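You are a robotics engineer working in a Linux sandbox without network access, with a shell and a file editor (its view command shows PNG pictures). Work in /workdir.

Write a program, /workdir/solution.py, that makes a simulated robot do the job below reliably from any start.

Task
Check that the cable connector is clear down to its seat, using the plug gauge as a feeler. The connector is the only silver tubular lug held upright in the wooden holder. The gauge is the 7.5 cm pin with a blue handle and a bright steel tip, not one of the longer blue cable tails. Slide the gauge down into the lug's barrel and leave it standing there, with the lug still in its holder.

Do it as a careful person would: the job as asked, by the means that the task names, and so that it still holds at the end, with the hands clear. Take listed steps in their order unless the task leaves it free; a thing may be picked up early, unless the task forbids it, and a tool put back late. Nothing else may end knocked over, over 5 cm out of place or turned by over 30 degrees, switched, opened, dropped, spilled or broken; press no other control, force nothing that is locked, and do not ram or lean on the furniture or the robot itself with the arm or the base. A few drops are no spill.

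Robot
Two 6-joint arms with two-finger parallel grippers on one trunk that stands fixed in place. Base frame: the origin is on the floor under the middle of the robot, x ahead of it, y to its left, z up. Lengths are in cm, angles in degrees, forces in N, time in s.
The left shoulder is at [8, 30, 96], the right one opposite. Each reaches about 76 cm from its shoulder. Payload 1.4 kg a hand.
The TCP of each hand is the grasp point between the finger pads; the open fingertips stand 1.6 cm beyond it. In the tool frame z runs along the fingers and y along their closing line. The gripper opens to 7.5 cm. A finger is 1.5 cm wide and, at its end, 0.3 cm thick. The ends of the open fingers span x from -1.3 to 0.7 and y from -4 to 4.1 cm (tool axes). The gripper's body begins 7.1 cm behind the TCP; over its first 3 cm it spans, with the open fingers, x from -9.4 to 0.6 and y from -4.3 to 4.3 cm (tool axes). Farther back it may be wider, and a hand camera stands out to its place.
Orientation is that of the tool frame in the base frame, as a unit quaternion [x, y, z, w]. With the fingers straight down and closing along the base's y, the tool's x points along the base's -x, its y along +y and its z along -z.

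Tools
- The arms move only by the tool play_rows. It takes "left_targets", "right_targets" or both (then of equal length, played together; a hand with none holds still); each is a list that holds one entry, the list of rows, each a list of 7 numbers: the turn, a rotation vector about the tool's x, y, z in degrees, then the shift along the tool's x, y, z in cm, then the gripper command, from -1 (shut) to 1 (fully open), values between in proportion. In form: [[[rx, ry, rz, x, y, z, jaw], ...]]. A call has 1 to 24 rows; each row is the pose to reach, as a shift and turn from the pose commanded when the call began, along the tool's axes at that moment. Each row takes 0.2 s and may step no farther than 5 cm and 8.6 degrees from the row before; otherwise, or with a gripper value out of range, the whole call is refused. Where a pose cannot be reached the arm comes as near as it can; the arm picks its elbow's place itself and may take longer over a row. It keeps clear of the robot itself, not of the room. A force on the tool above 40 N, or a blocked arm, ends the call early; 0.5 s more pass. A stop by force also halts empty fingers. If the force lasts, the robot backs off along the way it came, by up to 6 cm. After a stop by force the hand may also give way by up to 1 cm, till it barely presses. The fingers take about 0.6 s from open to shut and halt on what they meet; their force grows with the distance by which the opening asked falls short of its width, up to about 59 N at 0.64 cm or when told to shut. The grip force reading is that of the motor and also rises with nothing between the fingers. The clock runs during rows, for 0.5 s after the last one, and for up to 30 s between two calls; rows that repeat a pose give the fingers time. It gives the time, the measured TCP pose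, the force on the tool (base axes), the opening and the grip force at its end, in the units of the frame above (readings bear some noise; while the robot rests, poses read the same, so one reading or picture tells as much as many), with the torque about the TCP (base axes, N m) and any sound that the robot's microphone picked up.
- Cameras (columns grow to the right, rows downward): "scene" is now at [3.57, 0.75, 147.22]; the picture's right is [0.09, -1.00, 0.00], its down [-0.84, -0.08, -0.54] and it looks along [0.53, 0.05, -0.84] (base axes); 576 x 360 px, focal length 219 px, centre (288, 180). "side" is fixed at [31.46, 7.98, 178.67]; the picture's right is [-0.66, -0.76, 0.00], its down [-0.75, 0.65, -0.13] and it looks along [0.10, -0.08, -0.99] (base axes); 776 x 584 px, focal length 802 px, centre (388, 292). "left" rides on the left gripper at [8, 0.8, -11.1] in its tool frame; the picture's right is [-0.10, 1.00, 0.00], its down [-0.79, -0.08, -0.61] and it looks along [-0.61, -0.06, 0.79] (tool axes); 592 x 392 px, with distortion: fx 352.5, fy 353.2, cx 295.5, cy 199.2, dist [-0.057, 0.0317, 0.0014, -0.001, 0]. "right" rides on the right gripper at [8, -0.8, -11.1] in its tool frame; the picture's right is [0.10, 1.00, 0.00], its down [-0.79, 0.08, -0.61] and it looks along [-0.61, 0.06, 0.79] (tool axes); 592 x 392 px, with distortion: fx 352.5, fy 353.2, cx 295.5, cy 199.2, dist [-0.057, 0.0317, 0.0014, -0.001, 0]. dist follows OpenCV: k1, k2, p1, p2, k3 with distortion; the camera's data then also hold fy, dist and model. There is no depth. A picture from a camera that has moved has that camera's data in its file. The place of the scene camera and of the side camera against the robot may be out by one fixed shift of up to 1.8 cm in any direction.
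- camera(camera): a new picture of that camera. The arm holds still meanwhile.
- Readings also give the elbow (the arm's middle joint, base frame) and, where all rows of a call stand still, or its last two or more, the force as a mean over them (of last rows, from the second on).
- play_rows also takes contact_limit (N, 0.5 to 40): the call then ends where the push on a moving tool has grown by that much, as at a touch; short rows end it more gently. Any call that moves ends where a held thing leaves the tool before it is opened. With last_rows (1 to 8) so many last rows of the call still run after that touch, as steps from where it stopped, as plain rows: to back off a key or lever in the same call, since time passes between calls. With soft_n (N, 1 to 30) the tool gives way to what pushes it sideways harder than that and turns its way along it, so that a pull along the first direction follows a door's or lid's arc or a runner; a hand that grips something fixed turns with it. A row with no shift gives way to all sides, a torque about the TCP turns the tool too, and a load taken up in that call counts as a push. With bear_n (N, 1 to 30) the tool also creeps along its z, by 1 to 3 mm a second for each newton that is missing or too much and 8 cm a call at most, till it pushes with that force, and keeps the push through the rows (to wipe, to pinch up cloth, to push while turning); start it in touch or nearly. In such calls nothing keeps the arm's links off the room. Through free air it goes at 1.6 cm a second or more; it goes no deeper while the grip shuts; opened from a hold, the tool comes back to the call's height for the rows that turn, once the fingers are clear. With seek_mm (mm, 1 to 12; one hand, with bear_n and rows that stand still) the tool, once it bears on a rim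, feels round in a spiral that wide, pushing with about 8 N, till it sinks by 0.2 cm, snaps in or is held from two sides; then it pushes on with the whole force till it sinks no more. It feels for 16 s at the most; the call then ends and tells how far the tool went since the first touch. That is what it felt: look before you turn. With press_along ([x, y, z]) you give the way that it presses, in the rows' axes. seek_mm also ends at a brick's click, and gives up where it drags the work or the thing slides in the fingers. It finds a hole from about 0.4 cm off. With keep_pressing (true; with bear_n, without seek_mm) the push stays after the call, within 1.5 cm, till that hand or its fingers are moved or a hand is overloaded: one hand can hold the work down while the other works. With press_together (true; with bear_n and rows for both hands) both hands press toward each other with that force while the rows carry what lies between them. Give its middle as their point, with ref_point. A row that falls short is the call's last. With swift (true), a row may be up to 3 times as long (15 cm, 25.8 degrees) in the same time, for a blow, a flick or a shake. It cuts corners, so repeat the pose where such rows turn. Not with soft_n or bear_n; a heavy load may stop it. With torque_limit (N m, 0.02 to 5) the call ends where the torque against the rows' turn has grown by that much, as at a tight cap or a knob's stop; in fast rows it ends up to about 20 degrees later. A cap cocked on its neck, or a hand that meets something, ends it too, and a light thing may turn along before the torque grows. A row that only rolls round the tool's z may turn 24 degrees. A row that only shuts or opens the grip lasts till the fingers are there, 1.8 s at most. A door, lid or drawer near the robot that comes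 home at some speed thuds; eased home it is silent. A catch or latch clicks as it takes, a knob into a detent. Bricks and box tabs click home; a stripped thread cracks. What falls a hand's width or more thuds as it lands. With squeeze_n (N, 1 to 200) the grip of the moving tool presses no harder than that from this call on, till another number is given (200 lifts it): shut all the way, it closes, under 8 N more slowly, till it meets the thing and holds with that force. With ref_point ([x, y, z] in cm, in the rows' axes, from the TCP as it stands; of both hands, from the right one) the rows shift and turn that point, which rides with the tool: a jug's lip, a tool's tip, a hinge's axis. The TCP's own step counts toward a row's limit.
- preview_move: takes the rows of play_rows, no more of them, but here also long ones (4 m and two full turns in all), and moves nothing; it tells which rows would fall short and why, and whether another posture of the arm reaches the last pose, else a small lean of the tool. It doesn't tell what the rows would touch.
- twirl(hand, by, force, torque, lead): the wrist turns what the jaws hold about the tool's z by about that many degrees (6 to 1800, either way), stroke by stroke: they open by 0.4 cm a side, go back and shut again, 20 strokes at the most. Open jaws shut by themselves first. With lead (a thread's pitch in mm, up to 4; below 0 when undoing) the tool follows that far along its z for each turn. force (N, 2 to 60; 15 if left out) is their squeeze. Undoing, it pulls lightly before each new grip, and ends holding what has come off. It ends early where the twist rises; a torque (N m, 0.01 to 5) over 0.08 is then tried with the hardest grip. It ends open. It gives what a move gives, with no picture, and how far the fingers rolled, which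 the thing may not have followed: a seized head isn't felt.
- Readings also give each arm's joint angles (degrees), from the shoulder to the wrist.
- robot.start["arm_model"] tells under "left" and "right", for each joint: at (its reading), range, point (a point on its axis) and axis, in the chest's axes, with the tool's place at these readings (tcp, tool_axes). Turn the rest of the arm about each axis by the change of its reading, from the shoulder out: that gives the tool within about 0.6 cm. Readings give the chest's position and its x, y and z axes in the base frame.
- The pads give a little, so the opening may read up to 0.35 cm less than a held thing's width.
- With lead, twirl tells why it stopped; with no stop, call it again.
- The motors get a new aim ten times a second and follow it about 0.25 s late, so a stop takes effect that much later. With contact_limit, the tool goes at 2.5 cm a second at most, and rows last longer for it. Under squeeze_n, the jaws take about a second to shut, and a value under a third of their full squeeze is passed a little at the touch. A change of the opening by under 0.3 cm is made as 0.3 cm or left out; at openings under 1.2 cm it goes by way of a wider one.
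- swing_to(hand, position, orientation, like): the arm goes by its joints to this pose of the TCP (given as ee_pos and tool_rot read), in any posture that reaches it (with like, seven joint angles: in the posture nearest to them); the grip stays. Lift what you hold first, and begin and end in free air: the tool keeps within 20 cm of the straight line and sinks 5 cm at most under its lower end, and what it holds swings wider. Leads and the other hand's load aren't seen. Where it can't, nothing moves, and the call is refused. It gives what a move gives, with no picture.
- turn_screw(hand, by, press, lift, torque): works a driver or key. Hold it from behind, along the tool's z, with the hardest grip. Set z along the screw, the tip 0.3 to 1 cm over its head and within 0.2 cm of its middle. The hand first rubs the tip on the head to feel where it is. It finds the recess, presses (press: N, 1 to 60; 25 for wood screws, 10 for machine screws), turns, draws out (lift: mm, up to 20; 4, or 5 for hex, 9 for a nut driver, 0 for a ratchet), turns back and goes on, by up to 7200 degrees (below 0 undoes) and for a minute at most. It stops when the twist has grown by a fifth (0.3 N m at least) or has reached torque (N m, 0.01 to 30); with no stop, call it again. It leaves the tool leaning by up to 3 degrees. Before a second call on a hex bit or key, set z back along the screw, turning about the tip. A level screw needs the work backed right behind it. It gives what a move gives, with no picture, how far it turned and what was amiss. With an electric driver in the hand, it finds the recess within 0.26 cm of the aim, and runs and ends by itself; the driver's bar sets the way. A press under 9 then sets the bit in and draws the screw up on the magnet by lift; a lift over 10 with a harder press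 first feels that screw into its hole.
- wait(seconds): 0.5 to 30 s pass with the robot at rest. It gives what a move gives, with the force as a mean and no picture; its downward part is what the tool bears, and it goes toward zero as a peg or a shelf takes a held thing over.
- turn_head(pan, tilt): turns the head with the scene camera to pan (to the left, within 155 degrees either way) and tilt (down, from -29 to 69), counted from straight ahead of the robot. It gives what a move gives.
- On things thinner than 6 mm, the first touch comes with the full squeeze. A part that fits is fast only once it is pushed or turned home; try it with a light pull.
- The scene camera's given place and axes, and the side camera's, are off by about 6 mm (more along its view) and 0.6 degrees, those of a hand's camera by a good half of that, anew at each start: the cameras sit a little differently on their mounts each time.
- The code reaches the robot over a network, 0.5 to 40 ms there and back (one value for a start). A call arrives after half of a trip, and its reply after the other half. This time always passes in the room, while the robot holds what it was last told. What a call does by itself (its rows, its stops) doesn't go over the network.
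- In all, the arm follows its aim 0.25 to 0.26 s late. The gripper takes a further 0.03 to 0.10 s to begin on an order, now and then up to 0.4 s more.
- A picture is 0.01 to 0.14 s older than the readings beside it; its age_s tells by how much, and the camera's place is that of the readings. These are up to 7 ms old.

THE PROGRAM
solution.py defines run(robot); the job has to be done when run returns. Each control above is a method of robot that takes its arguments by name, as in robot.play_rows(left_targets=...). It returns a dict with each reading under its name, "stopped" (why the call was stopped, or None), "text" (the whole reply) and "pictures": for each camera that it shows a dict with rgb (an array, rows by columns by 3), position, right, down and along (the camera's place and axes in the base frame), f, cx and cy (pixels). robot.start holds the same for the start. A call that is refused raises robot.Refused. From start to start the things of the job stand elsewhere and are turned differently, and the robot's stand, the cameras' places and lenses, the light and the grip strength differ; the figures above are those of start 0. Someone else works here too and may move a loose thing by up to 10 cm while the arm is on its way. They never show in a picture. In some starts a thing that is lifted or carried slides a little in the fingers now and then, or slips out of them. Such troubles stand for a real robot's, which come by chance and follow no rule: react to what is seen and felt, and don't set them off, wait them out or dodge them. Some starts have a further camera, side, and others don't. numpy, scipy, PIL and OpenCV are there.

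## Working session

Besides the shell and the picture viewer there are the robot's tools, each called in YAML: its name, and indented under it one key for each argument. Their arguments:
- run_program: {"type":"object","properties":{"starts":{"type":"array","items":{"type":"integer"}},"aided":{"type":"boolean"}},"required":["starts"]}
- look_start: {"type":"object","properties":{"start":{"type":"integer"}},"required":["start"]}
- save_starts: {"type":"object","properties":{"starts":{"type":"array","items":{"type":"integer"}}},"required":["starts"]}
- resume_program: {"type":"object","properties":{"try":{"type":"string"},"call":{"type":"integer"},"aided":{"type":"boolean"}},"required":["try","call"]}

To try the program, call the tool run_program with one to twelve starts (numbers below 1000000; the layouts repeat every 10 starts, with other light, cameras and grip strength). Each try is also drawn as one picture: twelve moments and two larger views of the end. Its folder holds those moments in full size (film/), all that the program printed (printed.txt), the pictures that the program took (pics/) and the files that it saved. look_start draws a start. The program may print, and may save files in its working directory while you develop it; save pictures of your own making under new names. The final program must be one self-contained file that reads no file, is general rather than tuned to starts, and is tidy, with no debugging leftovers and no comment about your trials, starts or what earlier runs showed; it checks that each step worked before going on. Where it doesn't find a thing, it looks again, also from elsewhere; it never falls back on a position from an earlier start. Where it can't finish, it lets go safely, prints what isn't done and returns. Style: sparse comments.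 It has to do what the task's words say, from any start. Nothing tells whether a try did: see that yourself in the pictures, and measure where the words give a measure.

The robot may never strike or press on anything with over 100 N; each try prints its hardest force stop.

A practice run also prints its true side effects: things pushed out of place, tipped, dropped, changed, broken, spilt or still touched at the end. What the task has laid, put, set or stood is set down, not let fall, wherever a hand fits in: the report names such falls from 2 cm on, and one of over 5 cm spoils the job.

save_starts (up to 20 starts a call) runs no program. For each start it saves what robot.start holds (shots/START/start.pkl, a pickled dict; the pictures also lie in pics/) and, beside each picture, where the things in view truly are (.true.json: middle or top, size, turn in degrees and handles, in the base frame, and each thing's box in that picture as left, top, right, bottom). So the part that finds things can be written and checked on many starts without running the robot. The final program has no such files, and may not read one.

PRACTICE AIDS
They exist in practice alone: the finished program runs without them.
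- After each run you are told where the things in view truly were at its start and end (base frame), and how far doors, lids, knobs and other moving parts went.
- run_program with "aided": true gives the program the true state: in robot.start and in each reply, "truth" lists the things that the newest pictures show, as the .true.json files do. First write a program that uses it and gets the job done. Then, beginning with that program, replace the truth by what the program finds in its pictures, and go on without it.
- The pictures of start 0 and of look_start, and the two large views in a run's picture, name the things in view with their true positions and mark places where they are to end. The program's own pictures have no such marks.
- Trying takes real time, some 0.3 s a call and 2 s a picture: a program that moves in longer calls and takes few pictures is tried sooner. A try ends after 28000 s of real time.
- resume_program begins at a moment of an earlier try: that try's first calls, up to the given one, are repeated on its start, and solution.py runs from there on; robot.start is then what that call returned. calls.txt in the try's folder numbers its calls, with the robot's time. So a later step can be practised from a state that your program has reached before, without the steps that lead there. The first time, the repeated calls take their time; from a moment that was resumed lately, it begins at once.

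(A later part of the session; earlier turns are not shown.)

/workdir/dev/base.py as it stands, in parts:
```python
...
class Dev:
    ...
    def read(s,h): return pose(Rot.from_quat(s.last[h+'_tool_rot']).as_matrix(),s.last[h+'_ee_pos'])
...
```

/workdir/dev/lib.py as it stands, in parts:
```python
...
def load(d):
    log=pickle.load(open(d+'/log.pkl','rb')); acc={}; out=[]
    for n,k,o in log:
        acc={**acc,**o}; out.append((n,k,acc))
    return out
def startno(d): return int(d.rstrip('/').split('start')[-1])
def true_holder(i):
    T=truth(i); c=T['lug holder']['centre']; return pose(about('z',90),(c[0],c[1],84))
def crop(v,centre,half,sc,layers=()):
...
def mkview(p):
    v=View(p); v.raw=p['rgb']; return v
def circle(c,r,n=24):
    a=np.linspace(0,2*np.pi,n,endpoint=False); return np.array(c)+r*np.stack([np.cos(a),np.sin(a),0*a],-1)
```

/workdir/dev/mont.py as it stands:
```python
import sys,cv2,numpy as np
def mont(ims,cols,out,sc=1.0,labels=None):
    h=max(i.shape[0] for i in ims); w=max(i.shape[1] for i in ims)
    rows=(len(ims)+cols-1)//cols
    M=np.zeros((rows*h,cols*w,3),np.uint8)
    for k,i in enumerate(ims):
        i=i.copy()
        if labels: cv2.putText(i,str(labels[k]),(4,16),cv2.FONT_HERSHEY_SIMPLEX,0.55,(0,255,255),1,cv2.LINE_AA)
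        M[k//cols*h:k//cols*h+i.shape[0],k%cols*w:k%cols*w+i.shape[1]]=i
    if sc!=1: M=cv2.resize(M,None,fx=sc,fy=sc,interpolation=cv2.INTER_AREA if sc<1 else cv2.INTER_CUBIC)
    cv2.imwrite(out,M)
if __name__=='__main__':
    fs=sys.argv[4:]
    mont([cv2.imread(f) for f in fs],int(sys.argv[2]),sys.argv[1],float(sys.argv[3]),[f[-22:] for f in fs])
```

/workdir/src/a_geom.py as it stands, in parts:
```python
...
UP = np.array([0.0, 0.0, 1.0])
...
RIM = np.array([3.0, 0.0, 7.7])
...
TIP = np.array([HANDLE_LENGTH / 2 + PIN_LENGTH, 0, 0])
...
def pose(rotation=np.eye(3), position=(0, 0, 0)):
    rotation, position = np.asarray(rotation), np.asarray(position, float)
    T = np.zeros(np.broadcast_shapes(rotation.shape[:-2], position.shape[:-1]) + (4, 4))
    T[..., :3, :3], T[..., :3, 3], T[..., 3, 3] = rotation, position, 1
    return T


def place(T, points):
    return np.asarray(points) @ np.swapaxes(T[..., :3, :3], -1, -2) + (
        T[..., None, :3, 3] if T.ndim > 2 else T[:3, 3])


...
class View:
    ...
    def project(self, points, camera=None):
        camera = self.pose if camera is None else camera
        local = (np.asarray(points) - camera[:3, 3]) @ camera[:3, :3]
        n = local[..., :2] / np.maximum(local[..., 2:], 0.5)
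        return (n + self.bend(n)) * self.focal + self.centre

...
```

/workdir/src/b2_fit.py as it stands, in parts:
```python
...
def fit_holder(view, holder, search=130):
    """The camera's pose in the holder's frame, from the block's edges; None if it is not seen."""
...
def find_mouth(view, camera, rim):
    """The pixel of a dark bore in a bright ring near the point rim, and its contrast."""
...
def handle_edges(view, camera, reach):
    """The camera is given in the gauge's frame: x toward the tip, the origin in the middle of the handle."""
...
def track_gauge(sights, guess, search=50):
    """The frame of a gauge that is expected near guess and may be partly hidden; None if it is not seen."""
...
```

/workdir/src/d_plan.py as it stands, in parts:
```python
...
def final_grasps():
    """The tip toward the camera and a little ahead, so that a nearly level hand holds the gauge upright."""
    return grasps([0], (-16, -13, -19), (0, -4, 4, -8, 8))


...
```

run_program:
  starts: [8,0]

```text
start 8: the program ran to its end; ended at 94 s after 86 calls; force stops 0; side effects: none; picture: runs/006_start8/film.png
truly, at the start (base frame, cm): plug gauge middle [41.6, 21.5, 84.5], turned -73.0 degrees; first lug barrel top [47.0, 2.5, 88.7], turned -180.0 degrees; stripped tail middle [45.0, -17.5, 84.6], turned -90.0 degrees; wire brush middle [50.0, 45.0, 86.0], turned -90.0 degrees; stripped tail middle [50.0, -17.5, 84.6], turned -90.0 degrees; lug crimper pointer middle [63.0, 21.5, 91.5], turned to 0.0 degrees (shut 0.0, open 240.0); large aluminium cable lug middle [47.0, 2.5, 88.2], turned -180.0 degrees; lug holder middle [47.0, -0.5, 85.5], turned -180.0 degrees; sponge middle [72.0, -35.0, 85.6]; lug crimper release valve middle [59.4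, -1.5, 91.4], turned to 90.0 degrees (shut 0.0, open 90.0); lug crimper pump lever middle [62.2, -8.5, 105.4], turned to -0.0 degrees (shut 0.0, open 32.0); sleeved joint middle [44.0, -65.0, 85.1], turned -90.0 degrees; sleeved joint middle [50.0, -65.0, 85.1], turned -90.0 degrees; lug top drawer middle [56.9, 55.0, 66.3], slid to 0.0 (shut 0.0, open 36.0); gland top drawer middle [56.9, 5.0, 66.3], slid to 0.0 (shut 0.0, open 36.0); lug crimper die middle [68.0, 4.8, 92.1], slid to 0.0 (shut 0.0, open 4.0)
truly, at the end (base frame, cm): plug gauge middle [47.1, 1.6, 92.3], turned 118.0 degrees; first lug barrel top [47.0, 2.2, 88.7], turned 180.0 degrees; large aluminium cable lug middle [47.0, 2.2, 88.2], turned 180.0 degrees; lug holder middle [47.0, -0.5, 85.5], turned -180.0 degrees; lug crimper release valve middle [59.4, -1.5, 91.4], turned to 90.0 degrees (shut 0.0, open 90.0); lug crimper pump lever middle [62.2, -8.5, 105.4], turned to -0.0 degrees (shut 0.0, open 32.0); stripped tail middle [45.0, -17.5, 84.6], turned -90.0 degrees; stripped tail middle [50.0, -17.5, 84.6], turned -90.0 degrees; lug crimper pointer middle [63.0, 21.5, 91.5], turned to 0.0 degrees (shut 0.0, open 240.0); lug crimper die middle [68.0, 4.8, 92.1], slid to 0.0 (shut 0.0, open 4.0); gland top drawer middle [56.9, 5.0, 66.3], slid to 0.0 (shut 0.0, open 36.0); wire brush middle [50.0, 45.0, 86.0], turned -90.0 degrees; sponge middle [72.0, -35.0, 85.6]
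truly, parts that move: lug crimper pointer turns from 0 (shut) to 240 (open) degrees: 0 at the start, 0 to 0 on the way, 0 at the end; lug crimper release valve turns from 0 (shut) to 90 (open) degrees: 90 at the start, 90 to 90 on the way, 90 at the end; lug crimper pump lever turns from 0 (shut) to 32 (open) degrees: -0 at the start, -0 to -0 on the way, -0 at the end; lug top drawer slides from 0 (shut) to 360 (open) mm: 0 at the start, 0 to 0 on the way, 0 at the end; gland top drawer slides from 0 (shut) to 360 (open) mm: 0 at the start, 0 to 0 on the way, 0 at the end; lug crimper die slides from 0 (shut) to 40 (open) mm: 0 at the start, 0 to 0 on the way, 0 at the end
.04 0.59] 0.95 [24.24 22.95] [40.51 23.57 83.49]
  gauge [40.96 23.94 84.59] -73.5418252342504 2.019181772016844
    [41.1  23.34 84.57] 3.92 1.08 [0.07 0.59] 0.96 [17.86 17.19] [41.08 23.52 83.93]
   hover sees [41.08 23.52 83.93] -72.21301968814032 tool [40.82 23.89 88.43]
   sink [40.92 23.46 86.43] [ 0.07 -0.05 -0.28] [-0.1, 1.0, 2.4]
   sink [41.07 23.49 86.19] [-0.06 -0.05 -0.39] [-3.0, -0.8, 0.9]
   sink [41.06 23.51 85.8 ] [-0.12 -0.06 -0.35] [-0.1, 0.3, 2.0]
   sink [40.98 23.49 85.43] [-0.11 -0.04 -0.33] [1.2, 0.1, 2.0]
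   sink [40.91 23.47 85.12] [-0.06 -0.   -0.37] [1.1, 0.5, 0.8]
   sink [40.97 23.52 85.02] [-0.09 -0.03 -0.62] [-0.1, 1.3, 4.1]
   sink [40.97 23.48 85.01] [-0.09  0.01 -0.96] [-0.1, 1.2, 6.4]
   width 0.94
   track support [0.62]
   held 0.94 [0.33 0.45 0.23] [-0.07 -1.91 -5.29]
   insertion left 6.02 -100.0 0.8611111111111112 [ 0. 70.] [31. 38.] [30. 23.] [2.45 1.52]
   track support [0.46]
   held 0.94 [ 0.27  0.44 -0.03] [-0.03 -0.73 -5.83]
   rim [2.96 0.39 7.9 ] [np.float32(0.036190987), np.float32(1.5722625)]
   track support [0.69 0.56]
   tip [ 4.66 -1.31  1.33] lean [-1.6 -8.1] tool [47.88  8.47 99.31]
      left [ 0.15 -0.17  0.08] [-0.07  0.11 -0.14]
   track support [0.62 0.53]
   tip [1.71 0.   1.83] lean [-3.4   0.62] tool [47.84  5.43 99.5 ]
      left [ 0.06 -0.08 -0.2 ] [ 0.19  0.27 -0.04]
   track support [0.58 0.58]
   tip [-0.1  -0.19  1.11] lean [ 0.44 -0.29] tool [47.84  3.3  98.75]
      left [-0.07 -0.02  0.02] [ 0.19  0.05 -0.11]
   track support [0.53 0.62]
   tip [ 0.11 -0.04  0.92] lean [ 3.07 -1.71] tool [47.62  3.45 98.53]
      left [ 0.06 -0.03 -0.17] [-0.3   0.08  0.13]
   track support [0.62 0.49]
   tip [-0.02 -0.25 -0.2 ] lean [-0.19  0.27] tool [47.81  3.61 98.08]
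      left [ 0.01 -0.02  0.34] [-0.3  -0.25 -0.01]
   track support [0.5  0.47]
   tip [-0.05  0.02  0.99] lean [-1.61  0.91] tool [47.56  3.61 99.14]
      left [ 0.05 -0.    0.07] [-0.04 -0.53  0.3 ]
   track support [0.61 0.58]
   tip [-0.1   0.09  0.35] lean [-1.41 -0.43] tool [47.53  3.5  97.76]
      left [-0.07  0.   -0.19] [ 0.39  0.64 -0.1 ]
   track support [0.57 0.58]
   tip [-0.06  0.16 -1.74] lean [-0.94  2.12] tool [47.61  3.47 95.76]
   sink [47.65  3.45 95.75] [ 0.01 -0.11 -0.34] [-0.4, -0.3, 0.7]
   sink [47.73  3.44 95.71] [-0.07 -0.1  -0.65] [0.3, 1.1, 1.1]
   track support [0.65 0.58]
   seated [ 0.05 -0.11 -1.79] lean [1.34 0.41]
   track support [0.9  0.85]
   left standing [-0.4  -0.15 -3.25] lean [7.27 2.93]

start 0: the program ran to its end; ended at 115 s after 121 calls; force stops 0; side effects: none; picture: runs/006_start0/film.png
truly, at the start (base frame, cm): plug gauge middle [47.6, 13.1, 84.5], turned -152.0 degrees; first lug barrel top [52.0, -2.4, 88.7], turned -180.0 degrees; stripped tail middle [50.0, -22.4, 84.6], turned -90.0 degrees; stripped tail middle [55.0, -22.4, 84.6], turned -90.0 degrees; wire brush middle [55.0, 45.0, 86.0], turned -90.0 degrees; lug holder middle [52.0, -5.4, 85.5], turned -180.0 degrees; lug crimper pointer middle [68.0, 21.5, 91.5], turned to 0.0 degrees (shut 0.0, open 240.0); large aluminium cable lug middle [52.0, -2.4, 88.2], turned -180.0 degrees; sleeved joint middle [49.0, -65.0, 85.1], turned -90.0 degrees; sponge middle [77.0, -35.0, 85.6]; lug crimper release valve middle [64.4, -1.5, 91.4], turned to 90.0 degrees (shut 0.0, open 90.0); sleeved joint middle [55.0, -65.0, 85.1], turned -90.0 degrees; lug crimper pump lever middle [67.2, -8.5, 105.4], turned to -0.0 degrees (shut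 0.0, open 32.0); lug top drawer middle [61.9, 55.0, 66.3], slid to 0.0 (shut 0.0, open 36.0); gland top drawer middle [61.9, 5.0, 66.3], slid to 0.0 (shut 0.0, open 36.0); lug crimper die middle [73.0, 4.8, 92.1], slid to 0.0 (shut 0.0, open 4.0)
truly, at the end (base frame, cm): plug gauge middle [52.4, -2.4, 92.3], turned -87.0 degrees; first lug barrel top [52.1, -2.4, 88.7], turned -180.0 degrees; large aluminium cable lug middle [52.1, -2.4, 88.2], turned -180.0 degrees; lug holder middle [52.0, -5.4, 85.5], turned 180.0 degrees; lug crimper release valve middle [64.4, -1.5, 91.4], turned to 90.0 degrees (shut 0.0, open 90.0); stripped tail middle [50.0, -22.4, 84.6], turned -90.0 degrees; stripped tail middle [55.0, -22.4, 84.6], turned -90.0 degrees; lug crimper die middle [73.0, 4.8, 92.1], slid to 0.0 (shut 0.0, open 4.0); lug crimper pump lever middle [67.2, -8.5, 105.4], turned to -0.0 degrees (shut 0.0, open 32.0); lug crimper pointer middle [68.0, 21.5, 91.5], turned to 0.0 degrees (shut 0.0, open 240.0); gland top drawer middle [61.9, 5.0, 66.3], slid to 0.0 (shut 0.0, open 36.0); wire brush middle [55.0, 45.0, 86.0], turned -90.0 degrees
truly, parts that move: lug crimper pointer turns from 0 (shut) to 240 (open) degrees: 0 at the start, 0 to 0 on the way, 0 at the end; lug crimper release valve turns from 0 (shut) to 90 (open) degrees: 90 at the start, 90 to 90 on the way, 90 at the end; lug crimper pump lever turns from 0 (shut) to 32 (open) degrees: -0 at the start, -0 to -0 on the way, -0 at the end; lug top drawer slides from 0 (shut) to 360 (open) mm: 0 at the start, 0 to 0 on the way, 0 at the end; gland top drawer slides from 0 (shut) to 360 (open) mm: 0 at the start, 0 to 0 on the way, 0 at the end; lug crimper die slides from 0 (shut) to 40 (open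) mm: 0 at the start, 0 to 0 on the way, 0 at the end; gland second drawer slides from 0 (shut) to 360 (open) mm: 0 at the start, 0 to 0 on the way, 0 at the end
.6, 1.5]
   sink [47.17 21.56 85.92] [-0.22  0.09 -0.68] [5.2, -3.5, 3.6]
   sink [47.2  21.61 85.87] [-0.25  0.04 -0.98] [6.0, -3.1, 4.1]
   width 1.05
   track support [0.81]
   held 1.05 [-0.01  0.34 -1.21] [-0.02 -4.02 -1.02]
   insertion left 6.15 -100.0 0.8611111111111032 [10. 80.] [24. 24.] [26. 30.] [1.97 1.86]
   track support [0.57]
   held 1.05 [ 0.01  0.32 -1.08] [-0.01  1.64  0.85]
   rim [ 3.04 -0.02  7.66] [np.float32(1.1885581), np.float32(1.1333702)]
   track support [0.87 0.63]
   tip [ 2.77  0.6  -0.32] lean [-0.02  8.41] tool [52.43  0.42 98.18]
      left [-0.15  0.09  0.42] [ 0.16 -0.15  0.18]
   track support [0.62 0.76]
   tip [ 2.13 -0.68  1.71] lean [ 0.28 -1.12] tool [ 52.3   -0.25 100.63]
      left [ 0.13 -0.03  0.52] [-0.25 -0.57  0.41]
   track support [0.91 0.63]
   tip [ 0.03 -0.16  1.8 ] lean [ 1.03 -0.96] tool [ 51.73  -2.35 100.65]
      left [-0.04 -0.03 -0.01] [ 0.09 -0.26  0.05]
   track support [0.6  0.88]
   tip [-0.23  0.1   0.92] lean [-0.77  0.86] tool [51.62 -2.32 99.75]
      left [0.08 0.04 0.15] [-0.04 -0.24 -0.05]
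   track support [0.89 0.61]
   tip [ 0.01 -0.08  0.87] lean [-0.15 -0.71] tool [51.73 -2.13 99.67]
      left [0.01 0.02 0.4 ] [ 0.01 -0.29 -0.1 ]
   track support [0.64 0.87]
   tip [ 0.03 -0.08  0.99] lean [0.16 0.2 ] tool [51.73 -2.13 99.71]
      left [ 0.12  0.01 -0.63] [ 0.17  0.19 -0.  ]
   track support [0.91 0.65]
   tip [-0.07  0.01 -1.19] lean [-0.95  0.65] tool [51.75 -2.12 97.59]
      left [ 0.09 -0.02  0.45] [-0.26 -1.01 -0.15]
   track support [0.67 0.9 ]
   tip [ 0.12 -0.25 -1.07] lean [-0.44 -0.37] tool [51.8  -2.16 97.77]
   sink [51.83 -2.17 97.73] [-0.04 -0.01  0.19] [-0.1, 0.2, 0.3]
   sink [51.77 -2.18 97.5 ] [ 0.02 -0.    0.07] [6.5, -1.0, 1.7]
   sink [51.79 -2.16 97.32] [ 0.02 -0.01 -0.1 ] [4.5, -0.7, 0.6]
   sink [51.74 -2.13 96.83] [ 0.08 -0.04  0.04] [0.1, -0.5, 0.9]
   sink [51.83 -2.15 96.68] [ 0.02 -0.04 -0.16] [-3.9, -0.4, 0.9]
   sink [51.85 -2.14 96.49] [-0.02 -0.05 -0.32] [3.0, -0.3, 1.4]
   sink [51.79 -2.19 96.15] [ 0.01 -0.02 -0.33] [1.3, 0.5, 0.8]
   sink [51.82 -2.2  95.93] [-0.01  0.01 -0.46] [3.0, 0.0, 2.1]
   sink [51.84 -2.14 95.66] [-0.04 -0.02 -0.54] [2.7, 0.5, 2.1]
   sink [51.78 -2.3  95.61] [-0.01  0.12 -0.84] [6.0, 0.1, 2.0]
   sink [51.83 -2.35 95.6 ] [-0.06  0.17 -1.18] [6.6, -0.1, 3.0]
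   track support [0.9  0.68]
   seated [-0.26 -0.34 -3.05] lean [-1.76 -1.62]
   track support [0.93 0.85]
   left standing [ 0.11 -0.39 -3.16] lean [0.42 0.72]
```

View /workdir/runs/006_start8/film.png

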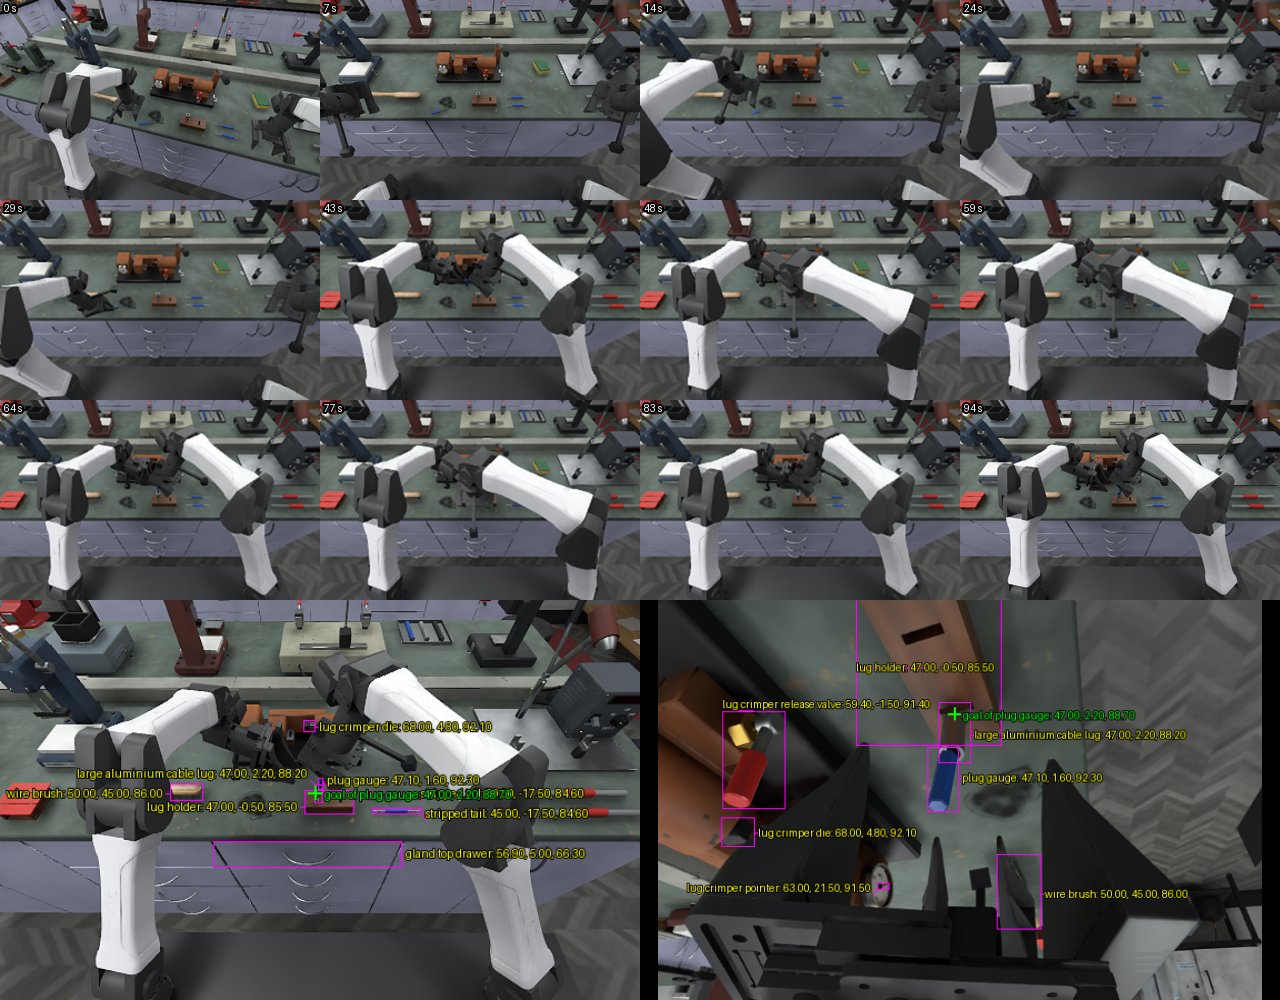

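```bash
cd /workdir && head -50 runs/006_start0/printed.txt; ls runs/006_start8/pics/*.png runs/006_start0/pics/*.png | tr '\n' ' ' | sed 's#runs/006_start./pics/##g'
```

```text
   mouths [np.float32(2.57599), np.float32(0.019104004)]
   holder [51.09 -7.65 85.24] rough [52.42 -4.39 84.  ]
   insertion left 8.41 -100.0 1.832151448077389 [10. 80.] [24. 24.] [26. 30.] [1.97 1.86]
   insertion right 7.52 40.0 1.832151448077397 [-80. -30.] [24. 24.] [26. 30.] [2.53 1.64]
    [50.67 11.94 84.57] 4.36 1.45 [0.47 0.22] 0.97 [24.59 25.21] [50.31 12.08 85.05]
  gauge [49.47 11.87 84.58] -155.5516395930524 -3.7864203621003676
    [49.96 12.6  84.57] 4.55 1.15 [0.86 0.32] 0.92 [17.62 17.91] [49.78 12.51 84.79]
   hover sees [49.78 12.51 84.79] -153.84420111704821 tool [48.93 11.46 89.03]
    [49.75 12.65 84.57] 4.49 1.11 [0.97 0.22] 0.92 [16.56 16.69] [49.7  12.63 84.69]
   hover sees [49.7  12.63 84.69] -153.81076432844117 tool [49.36 12.25 88.13]
   sink [49.29 12.55 86.23] [0.05 0.11 0.15] [7.0, -3.2, 1.7]
   sink [49.3  12.52 86.2 ] [-0.02  0.14 -0.17] [7.5, -3.2, 3.5]
   sink [49.3  12.52 86.15] [-0.02  0.14 -0.47] [8.4, -3.4, 4.9]
   width 1.04
   track support [0.71]
   held 1.04 [-0.04  0.29 -0.64] [ 0.02  3.33 -1.34]
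   set down [47.67 21.94 84.57] 89.99999999999999 2.0108474615207053 [ 2.85  2.22  0.92  1.49 -8.99] 5.408326913195984 546
   sink [47.61 22.42 86.95] [ 0.03 -0.    0.3 ] [4.3, -2.1, 0.3]
   sink [47.51 22.45 86.59] [ 0.1  -0.01  0.31] [3.5, -1.6, -0.5]
   sink [47.7  22.4  86.52] [-0.06  0.04  0.03] [3.1, -1.2, 0.2]
   sink [47.66 22.42 86.23] [-0.02  0.02 -0.03] [5.8, -1.4, 2.0]
   sink [47.67 22.39 86.21] [-0.09  0.06 -0.36] [7.6, -1.0, 2.0]
   sink [47.69 22.45 86.14] [-0.11  0.   -0.64] [6.3, -1.9, 5.0]
  gauge [47.67 21.94 84.57] 89.99999999999999 2.0108474615207053
    [46.96 21.76 84.57] 4.04 1.11 [0.33 0.08] 0.91 [18.   17.84] [46.96 21.68 84.42]
   hover sees [46.96 21.68 84.42] 87.90949111773128 tool [47.67 21.88 88.87]
    [46.91 21.68 84.57] 4.06 1.1 [0.28 0.16] 0.89 [17.04 16.93] [46.91 21.61 84.48]
   hover sees [46.91 21.61 84.48] 88.10837390859916 tool [46.87 21.7  88.02]
   sink [47.09 21.55 86.84] [-0.06 -0.04  0.15] [6.5, -2.4, 0.9]
   sink [46.97 21.61 86.5 ] [ 0.04 -0.08  0.14] [-2.9, 2.7, -0.2]
   sink [47.09 21.51 86.37] [-0.03  0.   -0.08] [2.9, -0.8, 0.7]
   sink [47.14 21.45 86.18] [-0.08  0.06 -0.24] [1.4, -0.1, 1.3]
   sink [47.13 21.48 85.94] [-0.13  0.11 -0.35] [-1.1, -0.6, 1.5]
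   sink [47.17 21.56 85.92] [-0.22  0.09 -0.68] [5.2, -3.5, 3.6]
   sink [47.2  21.61 85.87] [-0.25  0.04 -0.98] [6.0, -3.1, 4.1]
   width 1.05
   track support [0.81]
   held 1.05 [-0.01  0.34 -1.21] [-0.02 -4.02 -1.02]
   insertion left 6.15 -100.0 0.8611111111111032 [10. 80.] [24. 24.] [26. 30.] [1.97 1.86]
   track support [0.57]
   held 1.05 [ 0.01  0.32 -1.08] [-0.01  1.64  0.85]
   rim [ 3.04 -0.02  7.66] [np.float32(1.1885581), np.float32(1.1333702)]
   track support [0.87 0.63]
   tip [ 2.77  0.6  -0.32] lean [-0.02  8.41] tool [52.43  0.42 98.18]
      left [-0.15  0.09  0.42] [ 0.16 -0.15  0.18]
   track support [0.62 0.76]
   tip [ 2.13 -0.68  1.71] lean [ 0.28 -1.12] tool [ 52.3   -0.25 100.63]
      left [ 0.13 -0.03  0.52] [-0.25 -0.57  0.41]
   track support [0.91 0.63]
   tip [ 0.03 -0.16  1.8 ] lean [ 1.03 -0.96] tool [ 51.73  -2.35 100.65]
000_left.png 000_right.png 000_scene.png 000_side.png 007_scene.png 009_left.png 012_left.png 014_left.png 016_left.png 022_left.png 025_left.png 027_left.png 041_left.png 045_left.png 055_left.png 058_left.png 061_left.png 063_left.png 066_right.png 068_right.png 073_right.png 075_right.png 080_right.png 082_right.png 086_right.png 088_right.png 093_right.png 095_right.png 096_left.png 101_right.png 103_right.png 104_left.png 109_right.png 111_right.png 116_right.png 118_right.png 132_right.png 134_right.png 138_right.png 140_right.png 000_left.png 000_right.png 000_scene.png 000_side.png 007_scene.png 009_left.png 012_left.png 014_left.png 026_left.png 029_left.png 032_left.png 036_left.png 039_right.png 041_right.png 046_right.png 048_right.png 053_right.png 055_right.png 059_right.png 061_right.png 066_right.png 068_right.png 069_left.png 074_right.png 076_right.png 077_left.png 080_right.png 083_right.png 087_right.png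 090_right.png 093_right.png 095_right.png 099_right.png 101_right.png 
```

```bash
cd /workdir && python dev/mont.py dev/m1.png 4 0.8 runs/006_start8/pics/{014_left,026_left,029_left,032_left,039_right,041_right,066_right,069_left}.png runs/006_start0/pics/{009_left,045_left,058_left,061_left,066_right,068_right,095_right,104_left}.png
```

```text
(no output)
```

View /workdir/dev/m1.png

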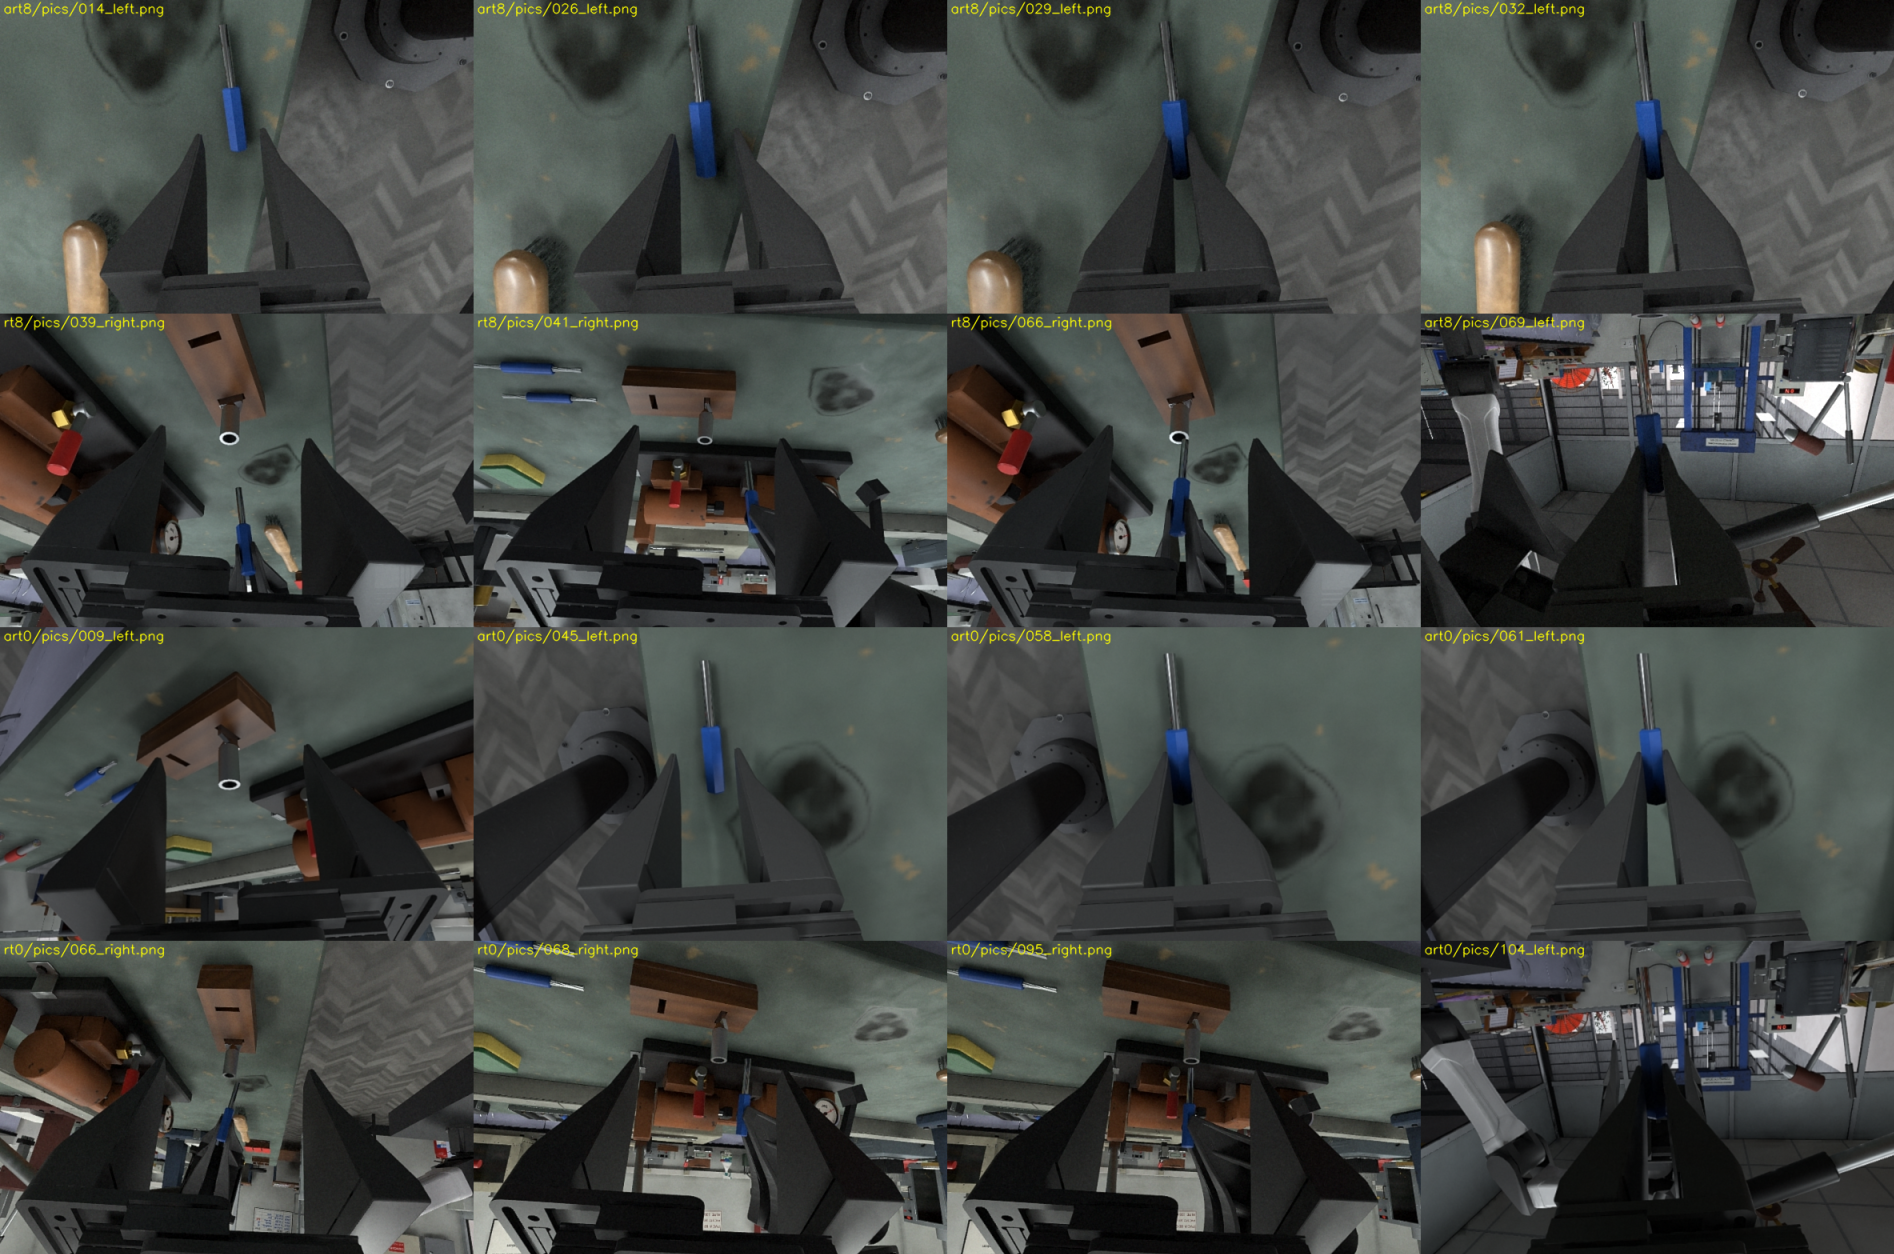

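```bash
cd /workdir && cat >> dev/lib.py <<'E'
def toolpose(o,c): return pose(Rotation.from_quat(o[c+'_tool_rot']).as_matrix(),o[c+'_ee_pos'])
E
cat > dev/t7.py <<'E'
exec(open('/workdir/dev/lib.py').read())
ims=[]
for d,ks in (('/workdir/runs/006_start0',(1,3,4,6)),('/workdir/runs/006_start8',(2,3,4,5))):
    L=load(d); cams=[o for n,k,o in L if n=='camera' and k['camera']=='right']
    H=true_holder(startno(d))
    for k in ks:
        S=[]
        for o in cams[2*k:2*k+2]:
            v=mkview(o['pictures']['right']); C=fit_holder(v,H); S.append((v,C))
        S.sort(key=lambda s:s[1][0,3])
        G=track_gauge(S,np.linalg.inv(H)@toolpose(o,'left')@np.linalg.inv(final_grasps()[0][0]))
        print(place(G,TIP)-RIM,np.degrees(G[:2,0]),[C[:3,3] for v,C in S],[find_mouth(v,C,RIM)[0]-v.project(RIM,C) for v,C in S])
        for v,C in S:
            e=handle_edges(v,np.linalg.inv(G)@C,3)
            ims.append(crop(v,v.project(RIM+4*UP,C),(25,75),4.8,[(v.project(place(G,e.points),C),(0,255,255)),(e.found[e.weight>.5],(0,255,0)),(v.project(place(G,[TIP,TIP*.7]),C),(0,0,255)),(v.project(circle(RIM,.8,8),C),(255,0,255))]))
mont(ims,8,'/workdir/dev/m1.png')
E
python dev/t7.py
```

```text
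   track support [0.76 0.62]
[ 2.17 -0.7   1.67] [ 0.32 -1.14] [array([-26.17,   5.49,  20.65]), array([-3.51, 24.73, 18.57])] [array([ 0.  , -0.25]), array([0.75, 0.25])]
   track support [0.88 0.6 ]
[-0.19  0.08  0.87] [-0.75  0.83] [array([-26.2 ,   5.34,  20.65]), array([-3.68, 24.73, 18.32])] [array([0.  , 0.25]), array([0.25, 0.  ])]
   track support [0.89 0.61]
[ 0.04 -0.1   0.83] [-0.1  -0.82] [array([-26.17,   5.34,  20.63]), array([-3.55, 24.78, 18.39])] [array([0., 0.]), array([0.25, 0.  ])]
   track support [0.91 0.65]
[-0.03 -0.01 -1.23] [-0.94  0.64] [array([-26.23,   5.19,  20.64]), array([-3.63, 24.73, 18.36])] [array([-0.5,  0. ]), array([-0.75, -0.5 ])]
   track support [0.59 0.58]
[-0.14  0.22  1.32] [ 0.37 -0.31] [array([-13.34,   6.38,  22.45]), array([ 3.41, 25.4 , 23.46])] [array([ 1., -1.]), array([-0.25,  0.  ])]
   track support [0.63 0.52]
[0.03 0.01 0.5 ] [ 2.35 -1.23] [array([-14.08,   6.53,  22.47]), array([ 3.42, 25.41, 23.44])] [array([2.25, 2.5 ]), array([-0.25,  0.  ])]
   track support [0.62 0.49]
[-0.07  0.15  0.02] [-0.44  0.28] [array([-14.05,   6.47,  22.5 ]), array([ 3.48, 25.35, 23.47])] [array([2.5 , 3.25]), array([0.25, 0.  ])]
   track support [0.53 0.59]
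[-0.22  0.86  1.75] [-3.6   1.97] [array([-13.13,   6.52,  22.28]), array([ 3.54, 25.34, 23.42])] [array([ 1.25, -0.75]), array([0., 0.])]
```

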